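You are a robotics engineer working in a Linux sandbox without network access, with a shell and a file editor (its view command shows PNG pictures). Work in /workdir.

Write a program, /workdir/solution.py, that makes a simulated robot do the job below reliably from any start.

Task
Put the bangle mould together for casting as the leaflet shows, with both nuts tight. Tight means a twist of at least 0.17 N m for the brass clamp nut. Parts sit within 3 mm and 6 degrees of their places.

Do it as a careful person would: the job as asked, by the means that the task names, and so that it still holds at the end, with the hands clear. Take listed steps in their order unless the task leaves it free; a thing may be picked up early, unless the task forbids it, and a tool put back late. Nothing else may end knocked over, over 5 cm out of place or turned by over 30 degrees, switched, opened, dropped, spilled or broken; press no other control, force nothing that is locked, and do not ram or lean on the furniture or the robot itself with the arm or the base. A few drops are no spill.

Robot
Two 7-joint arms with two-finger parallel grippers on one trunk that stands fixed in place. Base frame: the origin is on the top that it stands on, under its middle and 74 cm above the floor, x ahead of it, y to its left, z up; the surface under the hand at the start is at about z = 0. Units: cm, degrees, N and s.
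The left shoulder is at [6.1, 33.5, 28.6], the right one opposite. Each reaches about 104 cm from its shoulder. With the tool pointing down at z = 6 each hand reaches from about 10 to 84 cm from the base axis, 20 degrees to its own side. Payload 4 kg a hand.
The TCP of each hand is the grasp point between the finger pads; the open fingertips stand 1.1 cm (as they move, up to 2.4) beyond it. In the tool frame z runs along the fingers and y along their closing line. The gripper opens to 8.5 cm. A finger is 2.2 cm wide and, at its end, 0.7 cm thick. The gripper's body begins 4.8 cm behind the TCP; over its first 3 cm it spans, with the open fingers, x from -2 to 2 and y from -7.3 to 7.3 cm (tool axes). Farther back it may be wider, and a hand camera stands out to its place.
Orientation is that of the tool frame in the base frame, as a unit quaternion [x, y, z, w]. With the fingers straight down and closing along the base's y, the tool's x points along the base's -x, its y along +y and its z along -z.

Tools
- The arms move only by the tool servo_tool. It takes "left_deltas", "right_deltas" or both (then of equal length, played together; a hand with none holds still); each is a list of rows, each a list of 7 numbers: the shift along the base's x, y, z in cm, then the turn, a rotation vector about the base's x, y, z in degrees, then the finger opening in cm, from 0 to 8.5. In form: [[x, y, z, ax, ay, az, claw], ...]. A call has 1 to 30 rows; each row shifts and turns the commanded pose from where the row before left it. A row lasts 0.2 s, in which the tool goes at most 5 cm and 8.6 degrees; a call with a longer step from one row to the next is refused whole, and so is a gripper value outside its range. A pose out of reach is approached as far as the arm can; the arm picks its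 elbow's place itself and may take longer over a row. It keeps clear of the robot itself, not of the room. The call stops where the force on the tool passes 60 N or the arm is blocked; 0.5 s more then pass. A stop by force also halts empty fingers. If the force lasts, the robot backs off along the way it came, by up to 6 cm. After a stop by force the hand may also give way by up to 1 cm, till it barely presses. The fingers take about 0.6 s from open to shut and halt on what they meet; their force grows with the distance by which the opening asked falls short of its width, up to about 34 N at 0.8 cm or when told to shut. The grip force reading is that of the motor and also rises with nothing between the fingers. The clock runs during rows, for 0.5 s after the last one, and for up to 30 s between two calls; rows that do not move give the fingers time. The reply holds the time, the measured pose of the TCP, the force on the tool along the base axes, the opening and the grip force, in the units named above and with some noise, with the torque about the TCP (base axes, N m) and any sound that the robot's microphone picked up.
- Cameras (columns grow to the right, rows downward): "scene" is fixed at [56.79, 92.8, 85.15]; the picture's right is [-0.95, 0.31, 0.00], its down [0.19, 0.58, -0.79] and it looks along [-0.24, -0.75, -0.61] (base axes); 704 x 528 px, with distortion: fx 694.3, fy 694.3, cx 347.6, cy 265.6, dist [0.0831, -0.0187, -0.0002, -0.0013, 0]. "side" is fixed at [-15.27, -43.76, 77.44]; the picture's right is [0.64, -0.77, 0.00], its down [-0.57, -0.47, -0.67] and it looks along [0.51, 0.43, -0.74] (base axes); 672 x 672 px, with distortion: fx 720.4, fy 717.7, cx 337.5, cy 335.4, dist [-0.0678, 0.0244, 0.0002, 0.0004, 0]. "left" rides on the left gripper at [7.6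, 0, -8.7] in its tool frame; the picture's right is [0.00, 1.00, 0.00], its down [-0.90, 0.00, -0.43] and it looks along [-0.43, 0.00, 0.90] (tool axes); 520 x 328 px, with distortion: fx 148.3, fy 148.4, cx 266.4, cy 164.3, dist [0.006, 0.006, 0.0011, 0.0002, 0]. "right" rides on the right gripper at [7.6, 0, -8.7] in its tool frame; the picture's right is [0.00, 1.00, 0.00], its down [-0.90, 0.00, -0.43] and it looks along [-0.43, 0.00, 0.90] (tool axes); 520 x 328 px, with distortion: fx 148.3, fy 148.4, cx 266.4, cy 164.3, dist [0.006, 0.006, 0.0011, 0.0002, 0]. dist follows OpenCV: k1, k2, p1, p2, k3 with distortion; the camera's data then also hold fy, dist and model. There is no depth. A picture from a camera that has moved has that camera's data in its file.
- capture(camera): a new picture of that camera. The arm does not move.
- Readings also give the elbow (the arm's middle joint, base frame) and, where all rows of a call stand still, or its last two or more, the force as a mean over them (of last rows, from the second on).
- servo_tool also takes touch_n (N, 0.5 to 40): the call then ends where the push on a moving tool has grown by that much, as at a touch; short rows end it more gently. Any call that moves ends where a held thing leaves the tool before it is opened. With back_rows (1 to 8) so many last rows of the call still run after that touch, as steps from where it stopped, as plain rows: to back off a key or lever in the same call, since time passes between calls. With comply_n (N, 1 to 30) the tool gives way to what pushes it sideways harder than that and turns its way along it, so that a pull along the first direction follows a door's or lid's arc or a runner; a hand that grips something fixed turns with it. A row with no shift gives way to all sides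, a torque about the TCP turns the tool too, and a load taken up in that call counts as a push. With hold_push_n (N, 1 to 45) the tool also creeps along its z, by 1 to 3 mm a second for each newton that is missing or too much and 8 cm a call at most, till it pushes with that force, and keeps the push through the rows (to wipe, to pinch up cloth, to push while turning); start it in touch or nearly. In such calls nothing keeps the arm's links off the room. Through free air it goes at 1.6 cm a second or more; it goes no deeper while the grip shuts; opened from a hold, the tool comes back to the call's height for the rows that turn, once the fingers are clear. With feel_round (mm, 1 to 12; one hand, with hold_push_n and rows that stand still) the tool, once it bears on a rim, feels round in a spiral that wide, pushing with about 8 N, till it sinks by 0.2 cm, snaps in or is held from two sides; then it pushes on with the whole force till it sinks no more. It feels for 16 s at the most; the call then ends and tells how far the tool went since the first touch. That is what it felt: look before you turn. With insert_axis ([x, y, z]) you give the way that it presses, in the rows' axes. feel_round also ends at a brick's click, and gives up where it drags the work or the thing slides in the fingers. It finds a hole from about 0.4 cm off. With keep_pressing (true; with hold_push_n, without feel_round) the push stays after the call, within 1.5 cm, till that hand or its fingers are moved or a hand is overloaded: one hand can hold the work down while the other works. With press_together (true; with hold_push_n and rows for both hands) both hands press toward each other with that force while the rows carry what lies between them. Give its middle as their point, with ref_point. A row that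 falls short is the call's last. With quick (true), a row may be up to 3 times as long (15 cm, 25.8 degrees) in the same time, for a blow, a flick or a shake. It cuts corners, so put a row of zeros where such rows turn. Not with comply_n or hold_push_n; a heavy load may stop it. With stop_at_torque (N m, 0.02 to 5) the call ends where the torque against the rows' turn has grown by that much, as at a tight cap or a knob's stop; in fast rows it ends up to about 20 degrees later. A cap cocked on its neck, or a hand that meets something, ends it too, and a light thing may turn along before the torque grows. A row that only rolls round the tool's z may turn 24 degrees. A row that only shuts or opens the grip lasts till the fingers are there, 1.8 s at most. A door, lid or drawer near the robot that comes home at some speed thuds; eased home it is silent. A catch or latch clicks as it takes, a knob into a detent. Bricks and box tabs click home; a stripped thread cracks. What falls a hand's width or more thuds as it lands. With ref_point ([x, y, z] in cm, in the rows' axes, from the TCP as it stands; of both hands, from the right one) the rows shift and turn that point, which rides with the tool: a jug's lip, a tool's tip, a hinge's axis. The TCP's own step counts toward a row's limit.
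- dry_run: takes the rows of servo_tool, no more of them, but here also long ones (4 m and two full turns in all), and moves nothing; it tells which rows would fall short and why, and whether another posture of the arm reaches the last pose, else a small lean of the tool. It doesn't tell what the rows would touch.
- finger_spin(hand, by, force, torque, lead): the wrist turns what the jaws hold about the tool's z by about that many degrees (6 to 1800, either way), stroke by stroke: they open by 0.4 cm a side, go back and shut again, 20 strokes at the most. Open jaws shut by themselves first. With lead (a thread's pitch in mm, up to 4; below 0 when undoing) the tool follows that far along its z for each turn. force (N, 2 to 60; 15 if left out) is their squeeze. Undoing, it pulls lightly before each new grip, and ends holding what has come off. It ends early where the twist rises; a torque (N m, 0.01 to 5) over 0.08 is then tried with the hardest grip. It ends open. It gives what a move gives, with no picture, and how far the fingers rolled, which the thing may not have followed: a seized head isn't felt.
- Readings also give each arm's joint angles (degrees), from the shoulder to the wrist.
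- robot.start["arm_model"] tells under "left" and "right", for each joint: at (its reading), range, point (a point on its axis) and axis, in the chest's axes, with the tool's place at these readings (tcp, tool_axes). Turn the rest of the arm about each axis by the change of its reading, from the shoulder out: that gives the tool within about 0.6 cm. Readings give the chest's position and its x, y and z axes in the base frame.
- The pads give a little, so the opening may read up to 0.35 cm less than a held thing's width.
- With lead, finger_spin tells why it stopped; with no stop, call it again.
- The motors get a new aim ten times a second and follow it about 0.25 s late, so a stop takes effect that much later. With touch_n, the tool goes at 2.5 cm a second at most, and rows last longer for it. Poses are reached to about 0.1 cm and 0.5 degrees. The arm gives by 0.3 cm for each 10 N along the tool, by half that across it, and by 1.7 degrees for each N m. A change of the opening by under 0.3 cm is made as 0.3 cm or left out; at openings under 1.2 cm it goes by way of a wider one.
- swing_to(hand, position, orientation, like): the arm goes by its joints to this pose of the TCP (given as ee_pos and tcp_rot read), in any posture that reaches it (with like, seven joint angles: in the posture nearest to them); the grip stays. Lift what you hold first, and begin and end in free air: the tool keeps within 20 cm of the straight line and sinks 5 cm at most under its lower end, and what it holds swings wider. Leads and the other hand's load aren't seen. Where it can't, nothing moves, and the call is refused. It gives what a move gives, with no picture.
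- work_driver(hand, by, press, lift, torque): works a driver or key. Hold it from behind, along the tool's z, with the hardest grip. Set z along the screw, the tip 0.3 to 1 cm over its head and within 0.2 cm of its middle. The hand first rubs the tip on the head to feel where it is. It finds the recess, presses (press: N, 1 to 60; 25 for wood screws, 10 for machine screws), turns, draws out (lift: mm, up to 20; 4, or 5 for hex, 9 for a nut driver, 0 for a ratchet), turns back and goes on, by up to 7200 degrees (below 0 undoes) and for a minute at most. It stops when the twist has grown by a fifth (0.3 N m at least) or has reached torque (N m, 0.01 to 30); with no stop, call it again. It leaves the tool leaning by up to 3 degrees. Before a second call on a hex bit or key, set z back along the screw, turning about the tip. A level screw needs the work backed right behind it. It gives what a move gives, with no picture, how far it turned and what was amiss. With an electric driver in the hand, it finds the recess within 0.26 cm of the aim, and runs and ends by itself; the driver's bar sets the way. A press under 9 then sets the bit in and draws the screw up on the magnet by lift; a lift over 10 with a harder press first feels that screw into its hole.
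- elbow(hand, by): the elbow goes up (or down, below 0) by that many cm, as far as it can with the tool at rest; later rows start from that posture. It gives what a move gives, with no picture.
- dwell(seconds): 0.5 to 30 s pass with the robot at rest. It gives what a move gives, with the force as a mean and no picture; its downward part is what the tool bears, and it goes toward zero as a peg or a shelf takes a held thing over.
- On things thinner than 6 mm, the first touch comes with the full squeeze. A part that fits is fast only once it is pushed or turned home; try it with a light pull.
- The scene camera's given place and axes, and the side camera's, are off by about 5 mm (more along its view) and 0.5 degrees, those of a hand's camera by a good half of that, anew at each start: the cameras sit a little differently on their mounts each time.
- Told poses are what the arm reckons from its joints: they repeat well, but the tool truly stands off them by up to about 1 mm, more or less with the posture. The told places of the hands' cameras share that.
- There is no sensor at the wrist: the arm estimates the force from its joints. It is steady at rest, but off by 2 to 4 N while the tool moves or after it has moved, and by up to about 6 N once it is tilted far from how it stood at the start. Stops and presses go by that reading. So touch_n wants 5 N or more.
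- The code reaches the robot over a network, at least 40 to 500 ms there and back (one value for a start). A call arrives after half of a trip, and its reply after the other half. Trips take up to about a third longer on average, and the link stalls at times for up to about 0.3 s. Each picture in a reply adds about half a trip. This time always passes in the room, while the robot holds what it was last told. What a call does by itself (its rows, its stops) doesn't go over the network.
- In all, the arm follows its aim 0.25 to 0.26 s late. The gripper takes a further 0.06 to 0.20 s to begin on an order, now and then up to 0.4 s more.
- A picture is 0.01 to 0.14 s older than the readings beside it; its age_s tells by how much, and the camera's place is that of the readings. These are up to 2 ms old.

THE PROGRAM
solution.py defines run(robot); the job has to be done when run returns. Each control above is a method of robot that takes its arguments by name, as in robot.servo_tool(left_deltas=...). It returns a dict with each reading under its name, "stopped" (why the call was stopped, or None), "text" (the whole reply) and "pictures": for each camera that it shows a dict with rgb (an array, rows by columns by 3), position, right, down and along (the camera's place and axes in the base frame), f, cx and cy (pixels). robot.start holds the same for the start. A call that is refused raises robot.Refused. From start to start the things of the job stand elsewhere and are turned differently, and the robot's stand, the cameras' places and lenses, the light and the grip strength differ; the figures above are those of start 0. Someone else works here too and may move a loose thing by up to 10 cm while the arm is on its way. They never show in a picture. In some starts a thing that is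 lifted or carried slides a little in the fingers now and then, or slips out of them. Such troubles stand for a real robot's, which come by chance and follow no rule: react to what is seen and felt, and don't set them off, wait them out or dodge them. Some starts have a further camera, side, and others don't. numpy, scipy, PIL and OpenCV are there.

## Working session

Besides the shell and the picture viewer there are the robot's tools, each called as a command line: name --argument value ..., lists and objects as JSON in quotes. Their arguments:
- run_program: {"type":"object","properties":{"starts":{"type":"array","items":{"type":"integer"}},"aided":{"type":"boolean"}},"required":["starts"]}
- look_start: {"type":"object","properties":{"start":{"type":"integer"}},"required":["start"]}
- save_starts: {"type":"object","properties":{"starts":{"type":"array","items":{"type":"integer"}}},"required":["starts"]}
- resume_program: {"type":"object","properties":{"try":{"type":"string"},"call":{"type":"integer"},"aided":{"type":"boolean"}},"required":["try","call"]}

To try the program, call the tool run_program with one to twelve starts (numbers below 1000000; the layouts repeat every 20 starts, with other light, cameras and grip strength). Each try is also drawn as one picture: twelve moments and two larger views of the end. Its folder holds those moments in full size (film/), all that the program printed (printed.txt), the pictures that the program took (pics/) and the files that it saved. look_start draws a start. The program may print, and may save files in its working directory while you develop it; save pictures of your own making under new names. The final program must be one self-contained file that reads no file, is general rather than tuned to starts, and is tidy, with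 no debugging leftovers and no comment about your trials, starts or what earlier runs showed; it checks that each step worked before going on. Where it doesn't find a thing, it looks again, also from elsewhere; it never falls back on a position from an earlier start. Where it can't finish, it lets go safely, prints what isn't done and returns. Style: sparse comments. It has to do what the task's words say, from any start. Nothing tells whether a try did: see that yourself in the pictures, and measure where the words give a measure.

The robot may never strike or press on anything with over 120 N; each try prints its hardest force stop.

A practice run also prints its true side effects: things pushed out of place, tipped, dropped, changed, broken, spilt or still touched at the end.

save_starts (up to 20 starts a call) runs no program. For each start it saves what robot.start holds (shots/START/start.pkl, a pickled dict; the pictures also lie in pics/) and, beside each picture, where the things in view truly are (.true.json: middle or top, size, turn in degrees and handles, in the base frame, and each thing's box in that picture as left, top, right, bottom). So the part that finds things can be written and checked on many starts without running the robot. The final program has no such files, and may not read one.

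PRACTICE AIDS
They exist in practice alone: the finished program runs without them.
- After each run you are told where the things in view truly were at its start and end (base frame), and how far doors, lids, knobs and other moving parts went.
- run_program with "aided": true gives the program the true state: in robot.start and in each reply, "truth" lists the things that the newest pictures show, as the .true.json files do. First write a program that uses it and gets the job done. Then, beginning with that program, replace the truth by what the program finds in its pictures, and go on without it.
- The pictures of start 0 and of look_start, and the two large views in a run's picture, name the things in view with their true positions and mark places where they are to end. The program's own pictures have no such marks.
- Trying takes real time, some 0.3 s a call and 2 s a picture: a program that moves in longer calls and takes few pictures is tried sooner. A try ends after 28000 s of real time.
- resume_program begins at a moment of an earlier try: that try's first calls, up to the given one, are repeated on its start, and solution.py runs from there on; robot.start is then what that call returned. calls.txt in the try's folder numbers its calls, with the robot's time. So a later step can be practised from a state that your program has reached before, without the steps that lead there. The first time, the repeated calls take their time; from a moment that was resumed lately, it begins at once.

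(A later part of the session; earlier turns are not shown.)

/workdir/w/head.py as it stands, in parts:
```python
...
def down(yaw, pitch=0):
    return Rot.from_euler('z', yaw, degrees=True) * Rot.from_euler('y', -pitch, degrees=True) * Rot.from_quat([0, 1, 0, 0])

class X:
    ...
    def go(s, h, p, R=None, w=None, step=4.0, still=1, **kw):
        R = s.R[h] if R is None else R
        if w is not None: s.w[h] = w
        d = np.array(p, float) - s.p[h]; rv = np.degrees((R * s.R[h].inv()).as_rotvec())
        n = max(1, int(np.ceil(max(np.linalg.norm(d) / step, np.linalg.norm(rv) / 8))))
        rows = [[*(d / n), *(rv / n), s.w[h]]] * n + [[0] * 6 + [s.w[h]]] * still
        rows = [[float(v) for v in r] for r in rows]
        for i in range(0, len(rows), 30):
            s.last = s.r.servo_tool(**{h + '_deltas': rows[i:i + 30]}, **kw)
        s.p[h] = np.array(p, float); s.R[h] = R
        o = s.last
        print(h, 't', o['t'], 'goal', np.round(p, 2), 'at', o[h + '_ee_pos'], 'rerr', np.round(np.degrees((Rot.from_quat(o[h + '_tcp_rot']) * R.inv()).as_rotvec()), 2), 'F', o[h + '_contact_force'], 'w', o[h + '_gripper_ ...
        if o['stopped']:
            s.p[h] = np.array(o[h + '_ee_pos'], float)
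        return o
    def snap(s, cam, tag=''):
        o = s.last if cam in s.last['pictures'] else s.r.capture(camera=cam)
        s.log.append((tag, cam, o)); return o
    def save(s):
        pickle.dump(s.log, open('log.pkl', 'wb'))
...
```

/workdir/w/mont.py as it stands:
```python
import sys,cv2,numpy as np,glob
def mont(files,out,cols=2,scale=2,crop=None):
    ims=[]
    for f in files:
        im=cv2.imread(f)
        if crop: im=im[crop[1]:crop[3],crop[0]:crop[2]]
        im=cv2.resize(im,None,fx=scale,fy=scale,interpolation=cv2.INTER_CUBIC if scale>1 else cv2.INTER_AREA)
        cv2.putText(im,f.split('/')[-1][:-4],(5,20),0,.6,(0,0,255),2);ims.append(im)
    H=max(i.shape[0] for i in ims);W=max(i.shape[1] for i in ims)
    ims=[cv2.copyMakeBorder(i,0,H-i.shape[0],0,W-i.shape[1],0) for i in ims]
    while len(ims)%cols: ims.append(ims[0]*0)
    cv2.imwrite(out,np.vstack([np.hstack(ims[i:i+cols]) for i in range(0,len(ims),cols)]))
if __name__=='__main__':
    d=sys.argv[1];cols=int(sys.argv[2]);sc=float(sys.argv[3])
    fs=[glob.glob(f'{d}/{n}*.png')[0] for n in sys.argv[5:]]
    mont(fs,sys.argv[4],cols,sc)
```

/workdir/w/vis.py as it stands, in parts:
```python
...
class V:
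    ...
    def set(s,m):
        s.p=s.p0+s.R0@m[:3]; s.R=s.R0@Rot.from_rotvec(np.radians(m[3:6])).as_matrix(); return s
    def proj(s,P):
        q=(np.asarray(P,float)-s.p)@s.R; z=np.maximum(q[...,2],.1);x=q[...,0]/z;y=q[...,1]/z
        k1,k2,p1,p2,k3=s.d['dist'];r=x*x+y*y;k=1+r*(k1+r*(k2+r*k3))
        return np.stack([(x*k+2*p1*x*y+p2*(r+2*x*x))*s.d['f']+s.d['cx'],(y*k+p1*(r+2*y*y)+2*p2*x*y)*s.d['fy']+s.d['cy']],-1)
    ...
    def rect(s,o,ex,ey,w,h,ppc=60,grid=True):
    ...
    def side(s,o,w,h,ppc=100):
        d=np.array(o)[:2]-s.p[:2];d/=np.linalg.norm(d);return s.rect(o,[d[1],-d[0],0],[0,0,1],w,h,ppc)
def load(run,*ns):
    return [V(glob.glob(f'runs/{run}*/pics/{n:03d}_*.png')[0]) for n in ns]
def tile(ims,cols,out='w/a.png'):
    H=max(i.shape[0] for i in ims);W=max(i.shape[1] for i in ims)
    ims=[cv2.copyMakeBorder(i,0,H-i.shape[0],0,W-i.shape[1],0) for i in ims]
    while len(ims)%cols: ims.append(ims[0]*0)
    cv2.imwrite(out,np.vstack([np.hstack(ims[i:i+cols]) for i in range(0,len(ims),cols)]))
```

View /workdir/w/a.png

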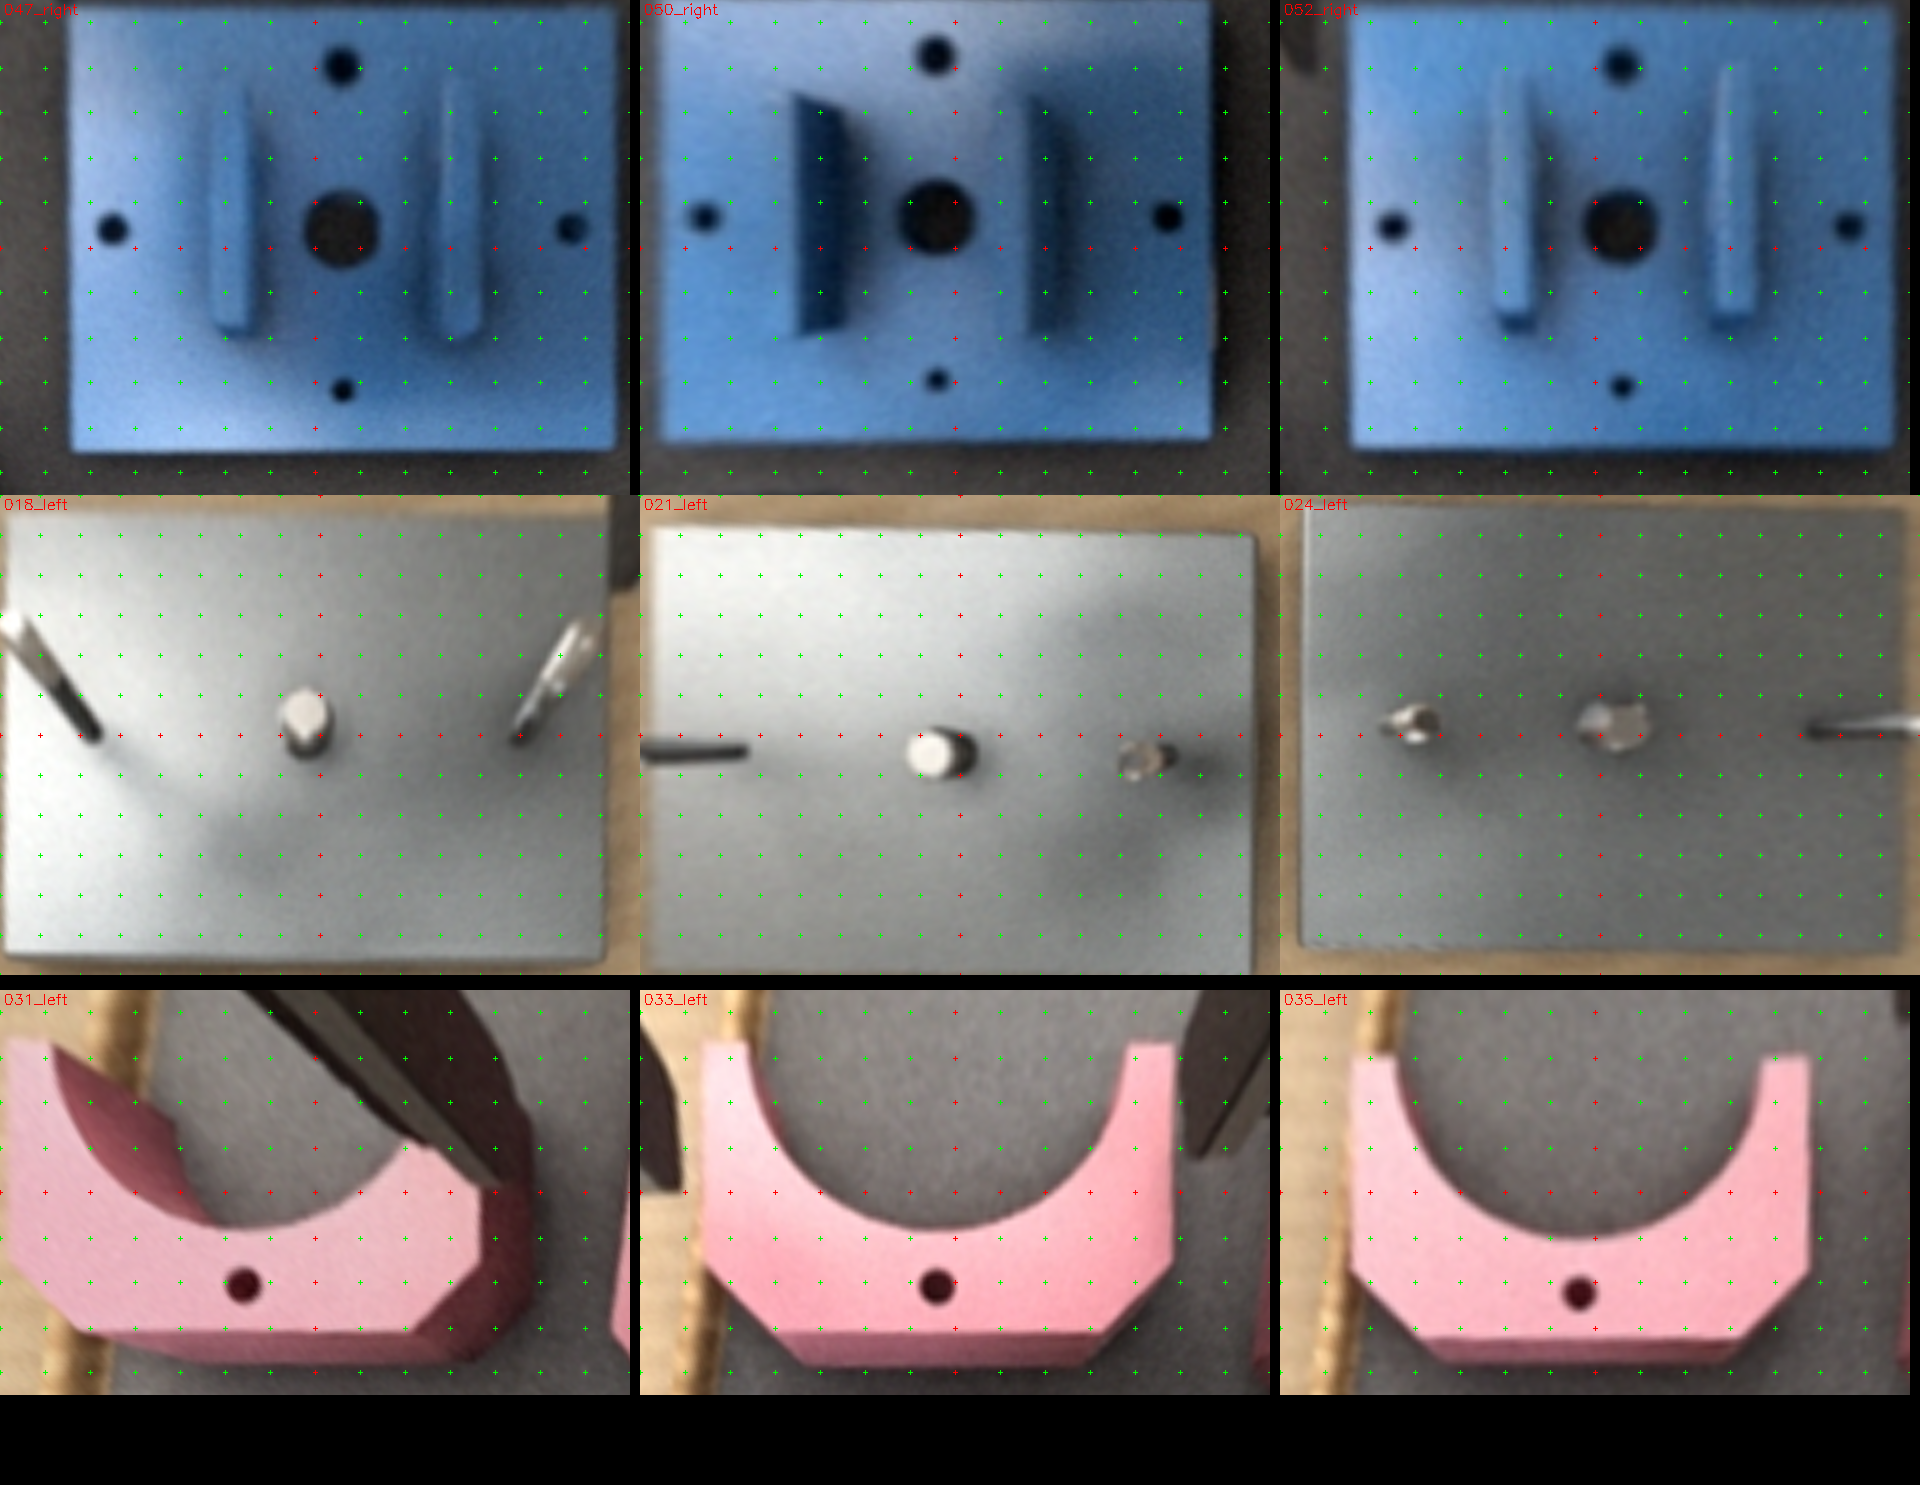

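```bash
cd /workdir; cat >> w/vis.py <<'E'
from scipy.ndimage import gaussian_filter1d
def line(a,b,n,trim=.08):
    a=np.array(a,float);b=np.array(b,float);t=np.linspace(trim,1-trim,n)[:,None]
    return a+(b-a)*t,np.tile((b-a)/np.linalg.norm(b-a),(n,1))
def arc(c,r,n,a0=0,a1=360):
    a=np.radians(a0+(a1-a0)*(np.arange(n)+.5)/n)
    return np.array(c,float)+r*np.c_[np.cos(a),np.sin(a),0*a],np.c_[-np.sin(a),np.cos(a),0*a]
def cat(L): return np.vstack([l[0] for l in L]),np.vstack([l[1] for l in L])
def place(P,T,q):
    R=Rot.from_euler('z',q[3],degrees=True).as_matrix();return P@R.T+q[:3],T@R.T
def edges(v,P,T,rng):
    uv=v.proj(P);t=v.proj(P+.01*T)-uv;t/=np.linalg.norm(t,axis=1)[:,None];n=np.c_[t[:,1],-t[:,0]]
    s=np.arange(-rng-2,rng+2.01,.25)
    pr=0
    for k in(-.7,0,.7):
        g=(uv[:,None]+n[:,None]*s[None,:,None]+k*t[:,None]).astype(np.float32)
        pr=pr+np.stack([map_coordinates(v.rgb[...,c],[g[...,1],g[...,0]],order=1,mode='nearest') for c in range(3)],-1)/3
    G=np.linalg.norm(gaussian_filter1d(pr,2.5,axis=1,order=1),axis=2)*4
    W=G*np.exp(-.5*(s/rng)**2)*(abs(s)<=rng)
    i=W.argmax(1);a=np.arange(len(i))
    for _ in range(6):
        i=np.clip(i+(G[a,i+1]>G[a,i])*1-(G[a,i-1]>G[a,i])*1,1,len(s)-2)
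    d=G[a,i-1]-2*G[a,i]+G[a,i+1]
    off=s[i]+.25*np.clip(.5*(G[a,i-1]-G[a,i+1])/np.minimum(d,-1e-6),-1,1)
    H,Wd=v.rgb.shape[:2]
    ok=(G[a,i]>6)&(abs(off)<rng)&(uv[:,0]>4)&(uv[:,0]<Wd-4)&(uv[:,1]>4)&(uv[:,1]<H-4)
    if Wd==520: ok&=~((uv[:,1]>188)&(abs(uv[:,0]-266)>50))&(uv[:,1]<280)
    return uv+n*off[:,None],n,ok
def fit(obs,par,free,prior={},rngs=(8,6,4,3,2,2),quiet=False):
    # obs: list of (view, fn(par,view)->P,T); par['m'] mount
    keys=list(free)
    def pack(p): return np.concatenate([np.atleast_1d(p[k]) for k in keys]).astype(float)
    def unpack(x):
        p=dict(par);i=0
        for k in keys:
            n=np.size(par[k]);p[k]=x[i:i+n] if np.ndim(par[k]) else x[i];i+=n
        return p
    x=pack(par)
    for rng in rngs:
        p=unpack(x);E=[]
        for v,fn in obs:
            v.set(p['m']);E.append(edges(v,*fn(p,v),rng))
        def res(x,split=False):
            p=unpack(x);r=[]
            for (v,fn),(e,n,ok) in zip(obs,E):
                v.set(p['m']);r.append(((v.proj(fn(p,v)[0])-e)*n).sum(1)[ok])
            if split: return r
            for k,(mu,sg) in prior.items(): r.append(np.atleast_1d((p[k]-np.array(mu))/np.array(sg))*.3)
            return np.concatenate(r)
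        x=least_squares(res,x,loss='cauchy',f_scale=max(.3,rng/6),max_nfev=15).x
    p=unpack(x)
    if not quiet:
        print(' '.join(f'{v.name}:{len(r)}/{np.median(abs(r)) if len(r) else 0:.2f}' for (v,_),r in zip(obs,res(x,True))))
        for k in keys: print(k,np.round(p[k],3))
    for v,_ in obs: v.set(p['m'])
    return p
E
cat > w/t2.py <<'E'
import sys;sys.path.insert(0,'w')
from vis import *
import pickle
def plate(p,v):
    a,b=5.8,4.7
    L=[line([a,-b,0],[a,b,0],20),line([-a,-b,0],[-a,b,0],20),line([-a,b,0],[a,b,0],24),line([-a,-b,0],[a,-b,0],24),arc([0,0,0],p['rc'],16),arc([p['s'],0,0],p['rs'],10),arc([-p['s'],0,0],p['rs'],10),arc([0,p['y1'],0],p['r1'],10),arc([0,-p['y2'],0],p['r2'],10)]
    return place(*cat(L),p['q'])
vs=load('003',45,47,50,52,54,57,59,64,66)
par=dict(m=np.array([-.5,0,.5,0,0,0]),q=np.array([34.8,-20,1.2,-90]),rc=.8,s=4.85,rs=.33,y1=3.45,y2=3.45,r1=.4,r2=.25)
best=None
for mx in(.4,):
    par['m']=np.array([mx,0,.5,0,0,0])
    p=fit([(v,plate) for v in vs[1:4]],par,['m','q'],{'m':(0,[1,1,1,.3,.3,.3])})
p=fit([(v,plate) for v in vs],p,list(par),{'m':(0,[1,1,1,1,1,1])},rngs=(4,3,2,2))
mr=p['m']
def shell(k):
  def f(p,v):
    L=[line([0,4.7,0],[p['c1'],4.7,0],10),line([0,-4.7,0],[p['c1'],-4.7,0],10),line([p['c1'],4.7,0],[5.8,p['c2'],0],5,.2),line([p['c1'],-4.7,0],[5.8,-p['c2'],0],5,.2),line([5.8,p['c2'],0],[5.8,-p['c2'],0],14),arc([0,0,0],p['R'],30,-85,85),arc([p['s'],0,0],p['rs'],12),line([0,4.7,0],[0,3.75,0],3,.3),line([0,-4.7,0],[0,-3.75,0],3,.3)]
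    P,T=cat(L);return place(P-[2.9,0,0],T,p[k])
  return f
def base(p,v):
    a,b=p['a'],p['b']
    return place(*cat([line([a,-b,0],[a,b,0],20),line([-a,-b,0],[-a,b,0],20),line([-a,b,0],[a,b,0],24),line([-a,-b,0],[a,-b,0],24)]),p['qb'])
par=dict(m=np.array([-.35,0,1.,0,0,0]),q1=np.array([33.5,30,2.5,176]),q2=np.array([32.8,19.4,2.5,79]),qb=np.array([34.7,2.3,1.2,-111]),a=7.,b=5.2,c1=4.4,c2=3.3,R=3.75,s=4.85,rs=.33)
ob=[(v,shell('q1')) for v in load('003',29,31,33,35,38,43)]+[(v,shell('q2')) for v in load('003',26,29,31,33,35)]+[(v,base) for v in load('003',16,18,21,24,26)]
p=fit(ob,par,['m','q1','q2','qb'],{'m':(0,[1,1,1,.3,.3,.3])})
p=fit(ob,p,list(par),{'m':(0,[1,1,1,1,1,1])},rngs=(4,3,2,2))
pickle.dump({'left':p['m'],'right':mr},open('w/m003.pkl','wb'))
E
time python3 w/t2.py
```

```text
047_right:143/0.12 050_right:141/0.12 052_right:141/0.12
m [ 5.1300e-01 -1.2623e+01  2.6336e+01  4.4600e-01  1.6000e-02 -3.2000e-02]
q [ 34.85  -20.029 -27.557 -89.773]
045_right:144/0.18 047_right:143/0.20 050_right:141/0.20 052_right:141/0.12 054_right:72/0.15 057_right:68/0.22 059_right:36/0.26 064_right:96/0.23 066_right:117/0.18
m [ 0.56  -0.385  0.702  0.171 -0.072  0.193]
q [ 34.885 -20.032   0.862 -90.052]
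rc 0.798
s 4.9
rs 0.294
y1 3.456
y2 3.425
r1 0.362
r2 0.219
029_left:88/0.14 031_left:47/0.22 033_left:78/0.20 035_left:92/0.11 038_left:62/0.07 043_left:92/0.12 026_left:92/0.13 029_left:92/0.14 031_left:92/0.17 033_left:50/0.29 035_left:75/0.11 016_left:87/0.26 018_left:80/0.23 021_left:88/0.19 024_left:87/0.62 026_left:87/0.22
m [-0.313  0.98  -1.042  0.2    0.046 -0.234]
q1 [ 33.226  30.037   4.971 176.102]
q2 [32.563 19.451  4.963 78.405]
qb [  34.641    2.403    3.304 -111.183]
029_left:88/0.10 031_left:48/0.13 033_left:78/0.19 035_left:92/0.10 038_left:62/0.08 043_left:92/0.15 026_left:92/0.10 029_left:92/0.13 031_left:92/0.11 033_left:50/0.17 035_left:75/0.09 016_left:88/0.12 018_left:80/0.21 021_left:88/0.16 024_left:87/0.48 026_left:88/0.17
m [-0.306  1.666 -2.08   0.217  0.047 -0.237]
q1 [ 33.408  30.042   6.201 176.115]
q2 [32.726 19.439  6.193 78.393]
qb [  34.641    2.394    4.913 -111.269]
a 6.845
b 5.055
c1 4.399
c2 3.304
R 3.774
s 4.891
rs 0.328
real	0m13.033s
user	0m18.246s
sys	0m0.174s
```

```bash
cd /workdir; cat > w/t3.py <<'E'
import sys;sys.path.insert(0,'w')
from vis import *
ims=[]
for s in range(20):
    v=V(f'shots/{s}/pics/000_right.png');v.name=str(s)
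    im=v.rect([45,-35,0],[0,-1,0],[1,0,0],100,80,4,False)
    for y in range(-80,20,10):
        x=int((-(y+35)+50)*4);cv2.line(im,(x,0),(x,320),(0,255,0) if y!=-60 else (0,0,255),1)
    for xx in (20,40,60,80):
        r=int((85-xx)*4);cv2.line(im,(0,r),(400,r),(0,255,0) if xx!=60 else (0,0,255),1)
    ims.append(im)
tile(ims,5)
E
python3 w/t3.py
```

```text
(no output)
```

View /workdir/w/a.png

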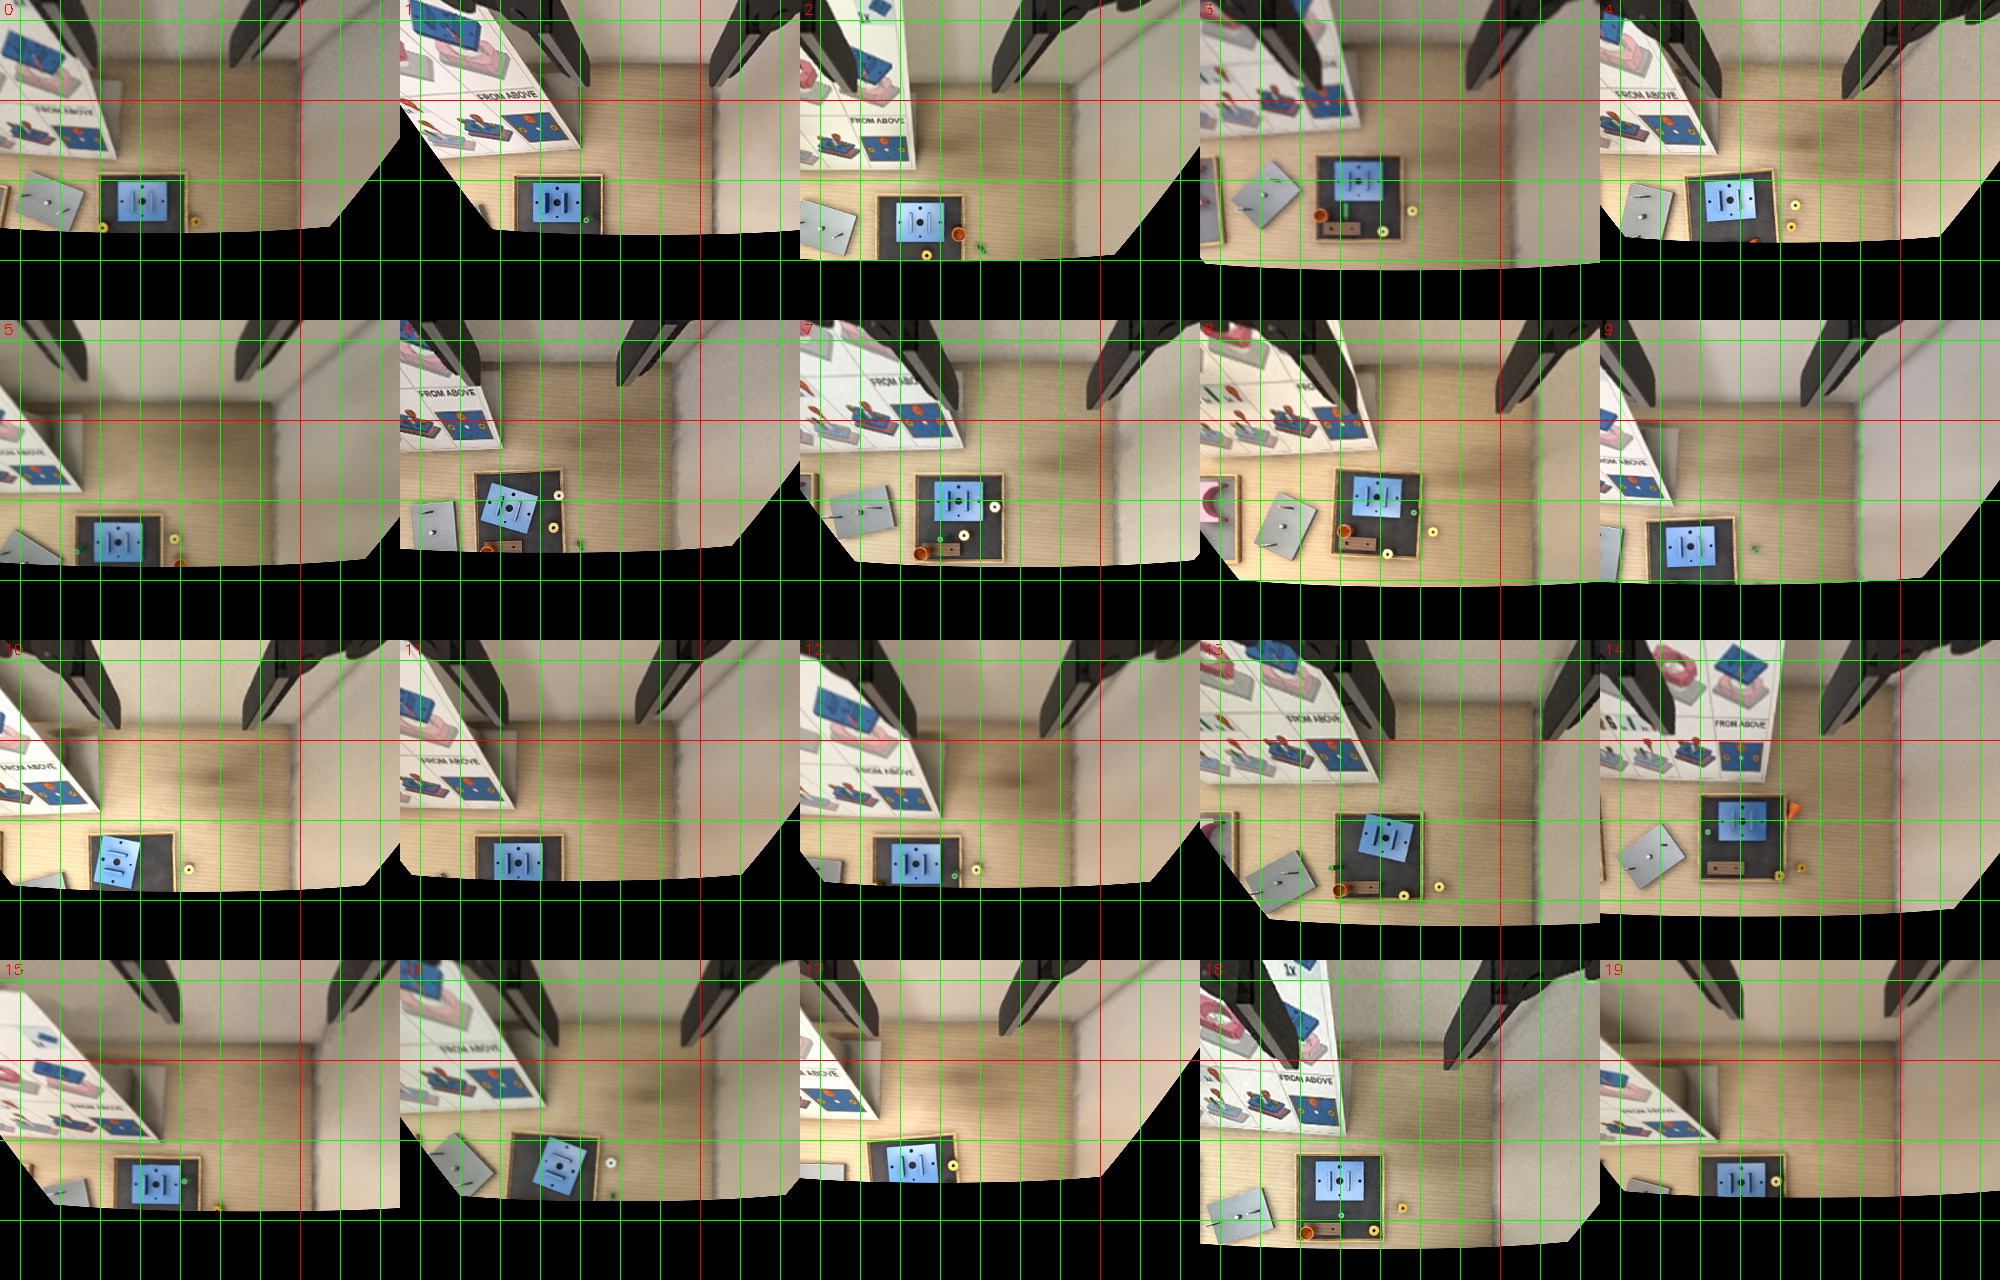

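```bash
cd /workdir; cat >> w/head.py <<'E'
class Kin:
    def __init__(s, start, h):
        m = start['arm_model'][h]; s.h = h
        s.at = np.array(m['at']); s.pt = np.array(m['point']) + start['chest position']; s.ax = np.array(m['axis']); s.ax /= np.linalg.norm(s.ax, axis=1)[:, None]
        s.tcp = np.array(m['tcp']) + start['chest position']; s.R0 = Rot.from_matrix(np.array(m['tool_axes']).T).as_matrix()
    def fk(s, q):
        R = np.eye(3); t = np.zeros(3); pts = []; axs = []
        for p, a, d in zip(s.pt, s.ax, np.radians(np.array(q) - s.at)):
            pts.append(R @ p + t); axs.append(R @ a)
            r = Rot.from_rotvec(a * d).as_matrix(); t = t + R @ (p - r @ p); R = R @ r
        return R @ s.tcp + t, R @ s.R0, np.array(pts), np.array(axs)
    def ik(s, p, R, q, j3):
        q = np.array(q, float); q[2] = j3; R = R.as_matrix()
        for _ in range(100):
            t, Rc, pts, axs = s.fk(q)
            e = np.r_[np.array(p) - t, 30 * Rot.from_matrix(R @ Rc.T).as_rotvec()]
            J = np.r_[np.cross(axs, t - pts).T, 30 * axs.T]; J[:, 2] = 0
            d = np.degrees(J.T @ np.linalg.solve(J @ J.T + 4 * np.eye(6), e)); q += d / max(1, abs(d).max() / 15)
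            if np.linalg.norm(e) < .01: break
        return (q + 180) % 360 - 180
def swing(x, h, p, R, j3):
    k = Kin(x.r.start, h); q = k.ik(p, R, x.last[h + '_joint angles'], j3)
    try:
        o = x.last = x.r.swing_to(hand=h, position=[float(v) for v in p], orientation=R.as_quat().tolist(), like=q.tolist())
    except x.r.Refused as e:
        print('refused', e); return
    x.p[h] = np.array(p, float); x.R[h] = R
    print('swing', h, o['t'], q.round(0), o[h + '_joint angles'], o[h + '_ee_pos'], o[h + '_elbow'], o['stopped'], o['text'].split('\n')[0])
E
sed -i "s/o\['stopped'\], list(o\['pictures'\]))/o[h + '_elbow'], o['stopped'])/" w/head.py
cat w/head.py > solution.py; cat >> solution.py <<'E'
def run(robot):
    x = X(robot)
    o = robot.elbow(hand='right', by=30); print(o['text'])
    x.go('right', [40, -20, 25])
    x.go('right', [32, -25, 20])
    x.go('right', [32, -30, 8])
    x.go('right', [32, -10, 20])
    x.go('right', [32, -10, 20], down(-90))
    x.go('right', [32, -10, 20], down(0))
    swing(x, 'right', [32, -15, 20], down(0), 25)
    x.go('right', [32, -25, 20])
    x.go('right', [32, -30, 8])
    x.go('right', [32, -10, 20])
    x.go('right', [32, -10, 20], down(-90))
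    x.go('right', [32, -10, 20], down(0))
    swing(x, 'right', [32, -15, 20], down(0), 0)
    x.go('right', [32, -25, 20])
    x.go('right', [32, -30, 8])
    x.go('right', [32, -10, 20])
    print(robot.dry_run(right_deltas=[[-12, -20, -14, 0, 0, 0, 8.5]])['text'])
    swing(x, 'left', [35, 20, 25], down(0), 0)
    x.go('right', [45, -35, 10])
    for w in (8.5, 6, 5, 4, 3, 2, 1.2, 0):
        x.go('right', [45, -35, 10], w=w, still=4); x.snap('right')
    x.go('right', [38, -10, 20], w=3)
    for yaw in (0, -90):
        x.go('right', [38, -10, 20], down(yaw))
        x.go('left', [38, 14, 24], down(-90, 80)); x.snap('left'); x.snap('side'); x.snap('scene')
    x.save()
E
```

```text
(no output)
```

run_program --starts '[0]'

```text
start 0: the program ran to its end; ended at 72 s after 47 calls; force stops 0; side effects: none; picture: runs/004_start0/film.png
truly, at the start (base frame, cm): mould base plate middle [34.7, 2.3, 2.5], turned -111.0 degrees; mould core middle [22.7, 24.3, 3.2], turned 8.0 degrees; pink half shell middle [33.5, 30.0, 1.5], turned 176.0 degrees; pink half shell middle [32.8, 19.4, 1.5], turned 79.0 degrees; blue mould plate middle [34.8, -20.0, 1.6], turned -90.0 degrees; orange pouring cone middle [23.3, -13.5, 3.1], turned -90.0 degrees; green vent tube middle [24.5, -29.0, 2.5], turned 173.0 degrees; brass clamp nut middle [30.2, -32.5, 1.3], turned 23.0 degrees; brass clamp nut middle [29.1, -11.1, 1.8], turned 4.0 degrees; leaflet middle [55.8, 6.5, 13.3], turned -94.0 degrees; black felt tray middle [30.8, -20.0, 0.9], turned -90.0 degrees; grey felt tray middle [29.9, 25.3, 0.6], turned -101.0 degrees
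truly, at the end (base frame, cm): mould base plate middle [34.7, 2.3, 2.5], turned -111.0 degrees; mould core middle [22.7, 24.3, 3.2], turned 8.0 degrees; pink half shell middle [33.5, 30.0, 1.5], turned 176.0 degrees; pink half shell middle [32.8, 19.4, 1.5], turned 79.0 degrees; blue mould plate middle [34.8, -20.0, 1.6], turned -90.0 degrees; orange pouring cone middle [23.3, -13.5, 3.1], turned -90.0 degrees; green vent tube middle [24.5, -29.0, 2.5], turned 173.0 degrees; brass clamp nut middle [30.2, -32.5, 1.3], turned 23.0 degrees; brass clamp nut middle [29.1, -11.1, 1.8], turned 4.0 degrees; black felt tray middle [30.8, -20.0, 0.9], turned -90.0 degrees; leaflet middle [55.8, 6.5, 13.3], turned -94.0 degrees; grey felt tray middle [29.9, 25.3, 0.6], turned -101.0 degrees
goal [ 45 -35  10] at [44.95, -34.96, 9.99] rerr [-0.11  0.   -0.11] F [-0.7, 0.5, 0.6] w 8.53 0.1 J [-14.4, 29.1, -15.6, 113.8, 12.3, 38.6, 170.9] [25.6, -38.61, 65.39] None
right t 44.0 goal [ 45 -35  10] at [44.95, -34.96, 9.98] rerr [-0.11  0.   -0.11] F [-1.0, 0.6, 0.7] w 6.03 0.1 J [-14.4, 29.1, -15.6, 113.8, 12.3, 38.6, 170.9] [25.6, -38.61, 65.39] None
right t 46.0 goal [ 45 -35  10] at [44.95, -34.96, 9.98] rerr [-0.11  0.   -0.11] F [-1.0, 0.6, 0.7] w 5.04 0.0 J [-14.4, 29.1, -15.6, 113.8, 12.3, 38.6, 170.9] [25.6, -38.61, 65.39] None
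right t 47.9 goal [ 45 -35  10] at [44.95, -34.96, 9.98] rerr [-0.11  0.   -0.11] F [-1.1, 0.7, 0.7] w 4.05 0.0 J [-14.4, 29.1, -15.6, 113.8, 12.3, 38.6, 170.9] [25.6, -38.61, 65.39] None
right t 49.8 goal [ 45 -35  10] at [44.95, -34.96, 9.98] rerr [-0.11  0.   -0.11] F [-1.1, 0.6, 0.7] w 3.04 0.0 J [-14.4, 29.1, -15.6, 113.8, 12.3, 38.6, 170.9] [25.6, -38.61, 65.39] None
right t 51.8 goal [ 45 -35  10] at [44.95, -34.96, 9.98] rerr [-0.11  0.   -0.11] F [-1.0, 0.5, 0.5] w 2.04 0.1 J [-14.4, 29.1, -15.6, 113.8, 12.3, 38.6, 170.9] [25.6, -38.61, 65.39] None
right t 53.7 goal [ 45 -35  10] at [44.95, -34.96, 9.98] rerr [-0.11  0.   -0.11] F [-1.2, 0.6, 0.4] w 1.25 0.0 J [-14.4, 29.1, -15.6, 113.8, 12.3, 38.6, 170.9] [25.6, -38.61, 65.39] None
right t 55.6 goal [ 45 -35  10] at [44.95, -34.96, 9.98] rerr [-0.11  0.   -0.11] F [-1.0, 0.7, 0.6] w 0.0 24.7 J [-14.4, 29.1, -15.6, 113.8, 12.3, 38.6, 170.9] [25.6, -38.61, 65.39] None
right t 58.0 goal [ 38 -10  20] at [37.95, -9.97, 20.05] rerr [-0.11  0.   -0.11] F [-0.5, -0.8, 0.1] w 3.0 0.0 J [12.8, 21.5, -30.7, 104.6, 13.0, 57.4, 131.2] [20.9, -30.3, 67.81] None
right t 59.0 goal [ 38 -10  20] at [37.95, -9.96, 20.05] rerr [-0.11  0.   -0.11] F [-0.6, -1.0, 0.2] w 3.0 0.0 J [12.7, 21.5, -30.7, 104.6, 13.0, 57.4, 131.2] [20.9, -30.3, 67.81] None
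left t 66.8 goal [38 14 24] at [37.59, 14.84, 24.35] rerr [7.61 6.46 8.58] F [-4.0, -0.6, -1.1] w 8.53 0.0 J [-42.9, 122.7, -145.1, 132.8, 76.2, 79.0, 176.5] [30.9, 58.49, 6.1] stopped in row 14 (left hand): the arm was blocked; the commanded pose is now the measured one
right t 70.5 goal [ 38 -10  20] at [37.96, -9.95, 20.09] rerr [-0.32  0.16 -0.  ] F [0.3, -0.3, 0.1] w 3.0 0.1 J [27.0, 19.2, -11.5, 104.8, 4.7, 56.7, 49.5] [18.51, -27.3, 68.4] None
left t 71.5 goal [38 14 24] at [38.31, 14.45, 24.17] rerr [8.3  5.8  9.45] F [-2.9, 0.1, -1.5] w 8.53 0.0 J [-40.8, 122.9, -146.5, 132.8, 78.4, 80.7, 175.6] [31.82, 57.5, 5.98] None
```

```bash
cd /workdir; sed -e 's/rerr.*J / J /' runs/004_start0/printed.txt | head -70 | cut -c1-250; ls runs/004_start0/pics/*.png | xargs -n1 basename | tr '\n' ' '
```

```text
t: 1.7
left_ee_pos: [44.9, 10.04, 26.23]
left_tcp_rot: [-0.001, 1.0, 0.0, 0.0]
left_contact_force: [0.0, 0.0, -0.3]
left_wrist_torque: [-0.01, -0.01, 0.01]
left_gripper_width: 8.53
left_grip_force: 0.1
left_joint angles: [9.9, 24.8, -30.6, 87.0, 13.0, 71.7, 137.7]
left_elbow: [23.22, 30.63, 66.92]
right_ee_pos: [48.96, -23.66, 27.29]
right_tcp_rot: [0.001, 1.0, 0.0, 0.001]
right_contact_force: [0.3, -0.3, 0.3]
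right_wrist_torque: [-0.08, 0.11, 0.05]
right_gripper_width: 8.53
right_grip_force: 0.0
right_joint angles: [-12.5, 23.6, -36.1, 88.1, 14.4, 72.9, 154.4]
right_elbow: [21.99, -37.22, 67.29]
right hand out of reach, approached as far as the arm can: row 1
chest position: [-0.01, 0.01, 28.58]
chest axes: [[1.0, 0.0, 0.0], [0.0, 1.0, 0.0], [0.0, 0.0, 1.0]]
right t 3.1 goal [ 40 -20  25] at [39.99, -20.08, 25.0]  J [-10.9, 14.9, -39.3, 104.2, 10.5, 64.4, 148.0] [16.1, -35.61, 69.39] None
right t 4.5 goal [ 32 -25  20] at [31.95, -25.01, 19.94]  J [-19.7, 5.7, -39.1, 124.3, 4.7, 51.2, 157.6] [9.39, -34.89, 70.5] None
right t 6.1 goal [ 32 -30   8] at [31.93, -30.06, 7.99]  J [-15.1, 22.7, -26.8, 137.4, 25.1, 24.1, 146.9] [21.19, -37.69, 67.49] None
right t 8.1 goal [ 32 -10  20] at [31.96, -10.04, 20.0]  J [11.0, 16.6, -37.7, 112.6, 12.6, 54.7, 125.1] [17.6, -31.39, 69.01] None
right t 11.3 goal [ 32 -10  20] at [31.98, -10.05, 20.0]  J [24.6, 14.1, -20.0, 113.0, 5.7, 53.9, 42.7] [15.4, -29.3, 69.39] None
right t 14.5 goal [ 32 -10  20] at [31.97, -10.03, 19.99]  J [9.8, 16.9, -38.9, 112.7, 12.7, 54.6, 124.7] [17.8, -31.6, 69.0] None
swing right 18.0 [ 56.   9.  25. 119.  -5.  53. 152.] [56.8, 9.2, 25.5, 119.1, -4.8, 52.7, 151.2] [31.96, -15.01, 19.99] [10.41, -27.5, 70.11] None t: 18.0
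right t 19.4 goal [ 32 -25  20] at [31.99, -25.06, 20.0]  J [45.2, 3.1, 30.3, 125.9, -2.2, 51.4, 166.3] [8.3, -31.59, 70.62] None
right t 21.2 goal [ 32 -30   8] at [31.94, -29.93, 7.93]  J [7.8, 20.1, 1.8, 138.1, -1.8, 21.9, 175.4] [20.38, -31.59, 68.1] None
right t 23.2 goal [ 32 -10  20] at [31.95, -10.0, 19.99]  J [36.9, 13.1, -5.4, 113.3, 1.6, 53.6, 136.9] [13.9, -27.7, 69.61] None
right t 26.4 goal [ 32 -10  20] at [31.99, -10.01, 20.01]  J [49.5, 12.9, 9.7, 113.6, -2.5, 53.9, 51.3] [12.6, -26.1, 69.6] None
right t 29.6 goal [ 32 -10  20] at [32.02, -10.03, 20.03]  J [37.0, 12.9, -5.0, 113.5, 1.4, 53.4, 137.2] [13.78, -27.79, 69.61] None
swing right 30.8 [ 34.   9.   0. 118.  -0.  52. 146.] [31.2, 9.3, -3.6, 118.4, 0.8, 52.3, 144.7] [32.03, -15.11, 19.97] [12.0, -29.99, 70.09] None t: 30.8
right t 32.2 goal [ 32 -25  20] at [31.9, -25.02, 20.04]  J [19.0, 3.4, 2.3, 125.2, -0.1, 51.4, 163.2] [8.49, -32.7, 70.59] None
right t 33.8 goal [ 32 -30   8] at [31.93, -29.99, 7.99]  J [5.0, 20.1, -1.7, 138.0, 1.8, 21.9, 171.7] [20.4, -32.29, 68.11] None
right t 35.9 goal [ 32 -10  20] at [32.0, -9.95, 19.99]  J [33.3, 13.4, -9.9, 113.1, 3.0, 53.7, 135.3] [14.39, -28.1, 69.48] None
right hand would fall short: row 1 (row 1: joint 4 at its end (1 is at the shoulder); short by 8.8 cm and 0.0 degrees; no clear posture reaches the last pose from here; it does with the tool turned by [0.0, 15.0, 0.0] degrees about the base axes)
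swing left 38.1 [ 24.   5.   0. 112.  -0.  62. 156.] [22.0, 5.3, -2.1, 112.2, 0.3, 62.5, 155.7] [34.98, 20.06, 25.01] [9.8, 32.1, 70.5] None t: 38.1
right t 40.5 goal [ 45 -35  10] at [44.98, -34.95, 9.98]  J [-14.5, 29.2, -15.7, 113.7, 12.2, 38.7, 171.0] [25.6, -38.61, 65.39] None
right t 42.1 goal [ 45 -35  10] at [44.95, -34.96, 9.99]  J [-14.4, 29.1, -15.6, 113.8, 12.3, 38.6, 170.9] [25.6, -38.61, 65.39] None
right t 44.0 goal [ 45 -35  10] at [44.95, -34.96, 9.98]  J [-14.4, 29.1, -15.6, 113.8, 12.3, 38.6, 170.9] [25.6, -38.61, 65.39] None
right t 46.0 goal [ 45 -35  10] at [44.95, -34.96, 9.98]  J [-14.4, 29.1, -15.6, 113.8, 12.3, 38.6, 170.9] [25.6, -38.61, 65.39] None
right t 47.9 goal [ 45 -35  10] at [44.95, -34.96, 9.98]  J [-14.4, 29.1, -15.6, 113.8, 12.3, 38.6, 170.9] [25.6, -38.61, 65.39] None
right t 49.8 goal [ 45 -35  10] at [44.95, -34.96, 9.98]  J [-14.4, 29.1, -15.6, 113.8, 12.3, 38.6, 170.9] [25.6, -38.61, 65.39] None
right t 51.8 goal [ 45 -35  10] at [44.95, -34.96, 9.98]  J [-14.4, 29.1, -15.6, 113.8, 12.3, 38.6, 170.9] [25.6, -38.61, 65.39] None
right t 53.7 goal [ 45 -35  10] at [44.95, -34.96, 9.98]  J [-14.4, 29.1, -15.6, 113.8, 12.3, 38.6, 170.9] [25.6, -38.61, 65.39] None
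right t 55.6 goal [ 45 -35  10] at [44.95, -34.96, 9.98]  J [-14.4, 29.1, -15.6, 113.8, 12.3, 38.6, 170.9] [25.6, -38.61, 65.39] None
right t 58.0 goal [ 38 -10  20] at [37.95, -9.97, 20.05]  J [12.8, 21.5, -30.7, 104.6, 13.0, 57.4, 131.2] [20.9, -30.3, 67.81] None
right t 59.0 goal [ 38 -10  20] at [37.95, -9.96, 20.05]  J [12.7, 21.5, -30.7, 104.6, 13.0, 57.4, 131.2] [20.9, -30.3, 67.81] None
left t 66.8 goal [38 14 24] at [37.59, 14.84, 24.35]  J [-42.9, 122.7, -145.1, 132.8, 76.2, 79.0, 176.5] [30.9, 58.49, 6.1] stopped in row 14 (left hand): the arm was blocked; the commanded pose is now the measured one
right t 70.5 goal [ 38 -10  20] at [37.96, -9.95, 20.09]  J [27.0, 19.2, -11.5, 104.8, 4.7, 56.7, 49.5] [18.51, -27.3, 68.4] None
left t 71.5 goal [38 14 24] at [38.31, 14.45, 24.17]  J [-40.8, 122.9, -146.5, 132.8, 78.4, 80.7, 175.6] [31.82, 57.5, 5.98] None
000_left.png 000_right.png 000_scene.png 000_side.png 029_right.png 031_right.png 033_right.png 036_right.png 038_right.png 040_right.png 043_right.png 045_right.png 051_left.png 052_side.png 053_scene.png 056_left.png 057_side.png 058_scene.png 
```

View /workdir/runs/004_start0/film.png

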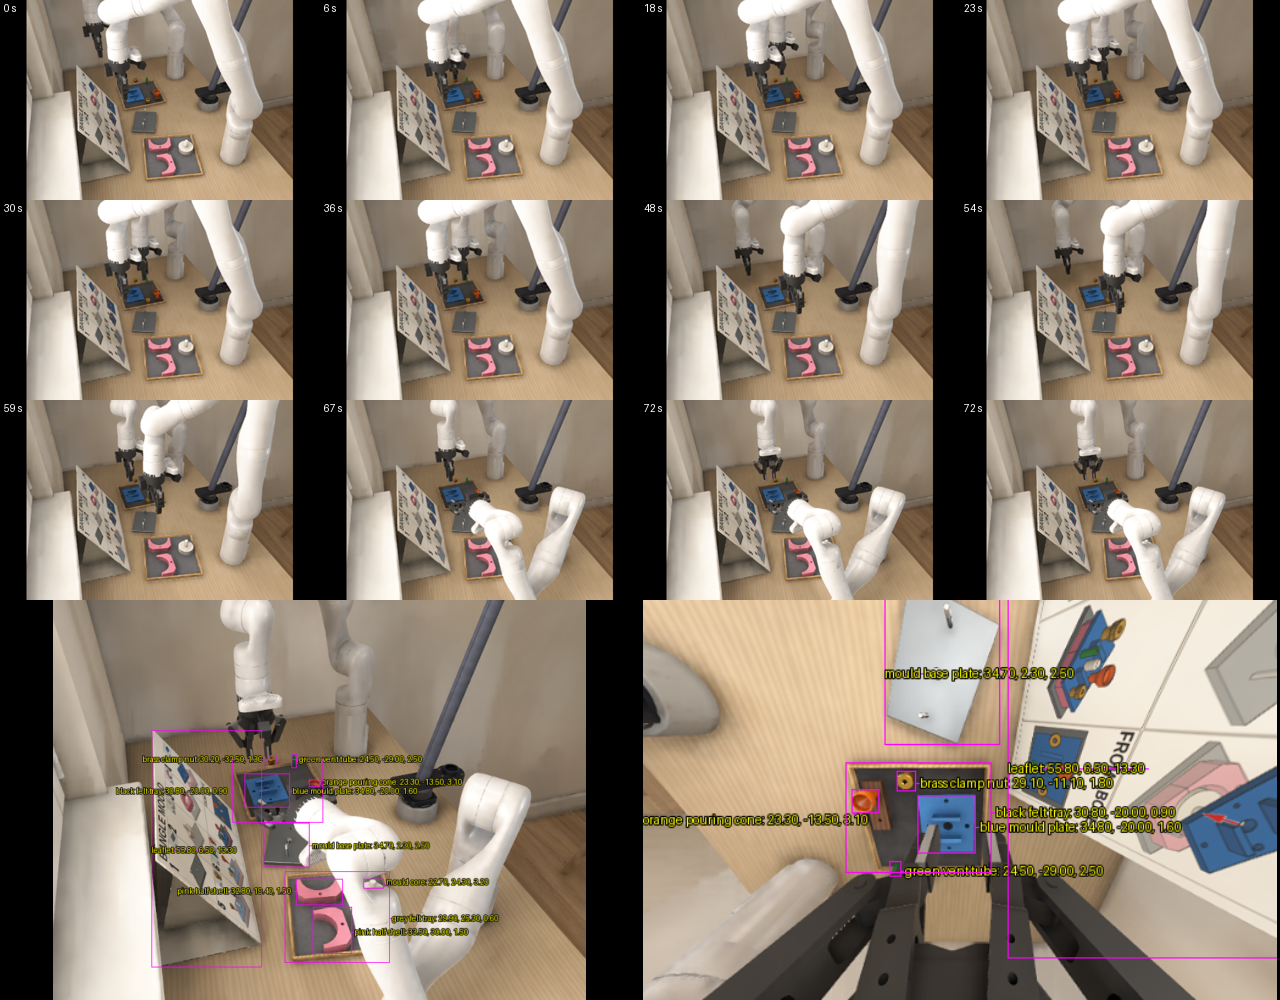

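```bash
cd /workdir; python3 w/mont.py runs/004_start0/pics 3 1.25 w/a.png 029 031 036 038 040 043 045 051 056; cat > w/t3.py <<'E'
import sys;sys.path.insert(0,'w')
from vis import *
a,b,c,d=load('004',51,56,52,57)
tile([a.rect([38,-10,32],[1,0,0],[0,0,1],30,34,20),b.rect([38,-10,32],[1,0,0],[0,0,1],30,34,20),c.side([38,-10,32],30,34,20)],3,'w/b.png')
E
python3 w/t3.py
```

```text
(no output)
```

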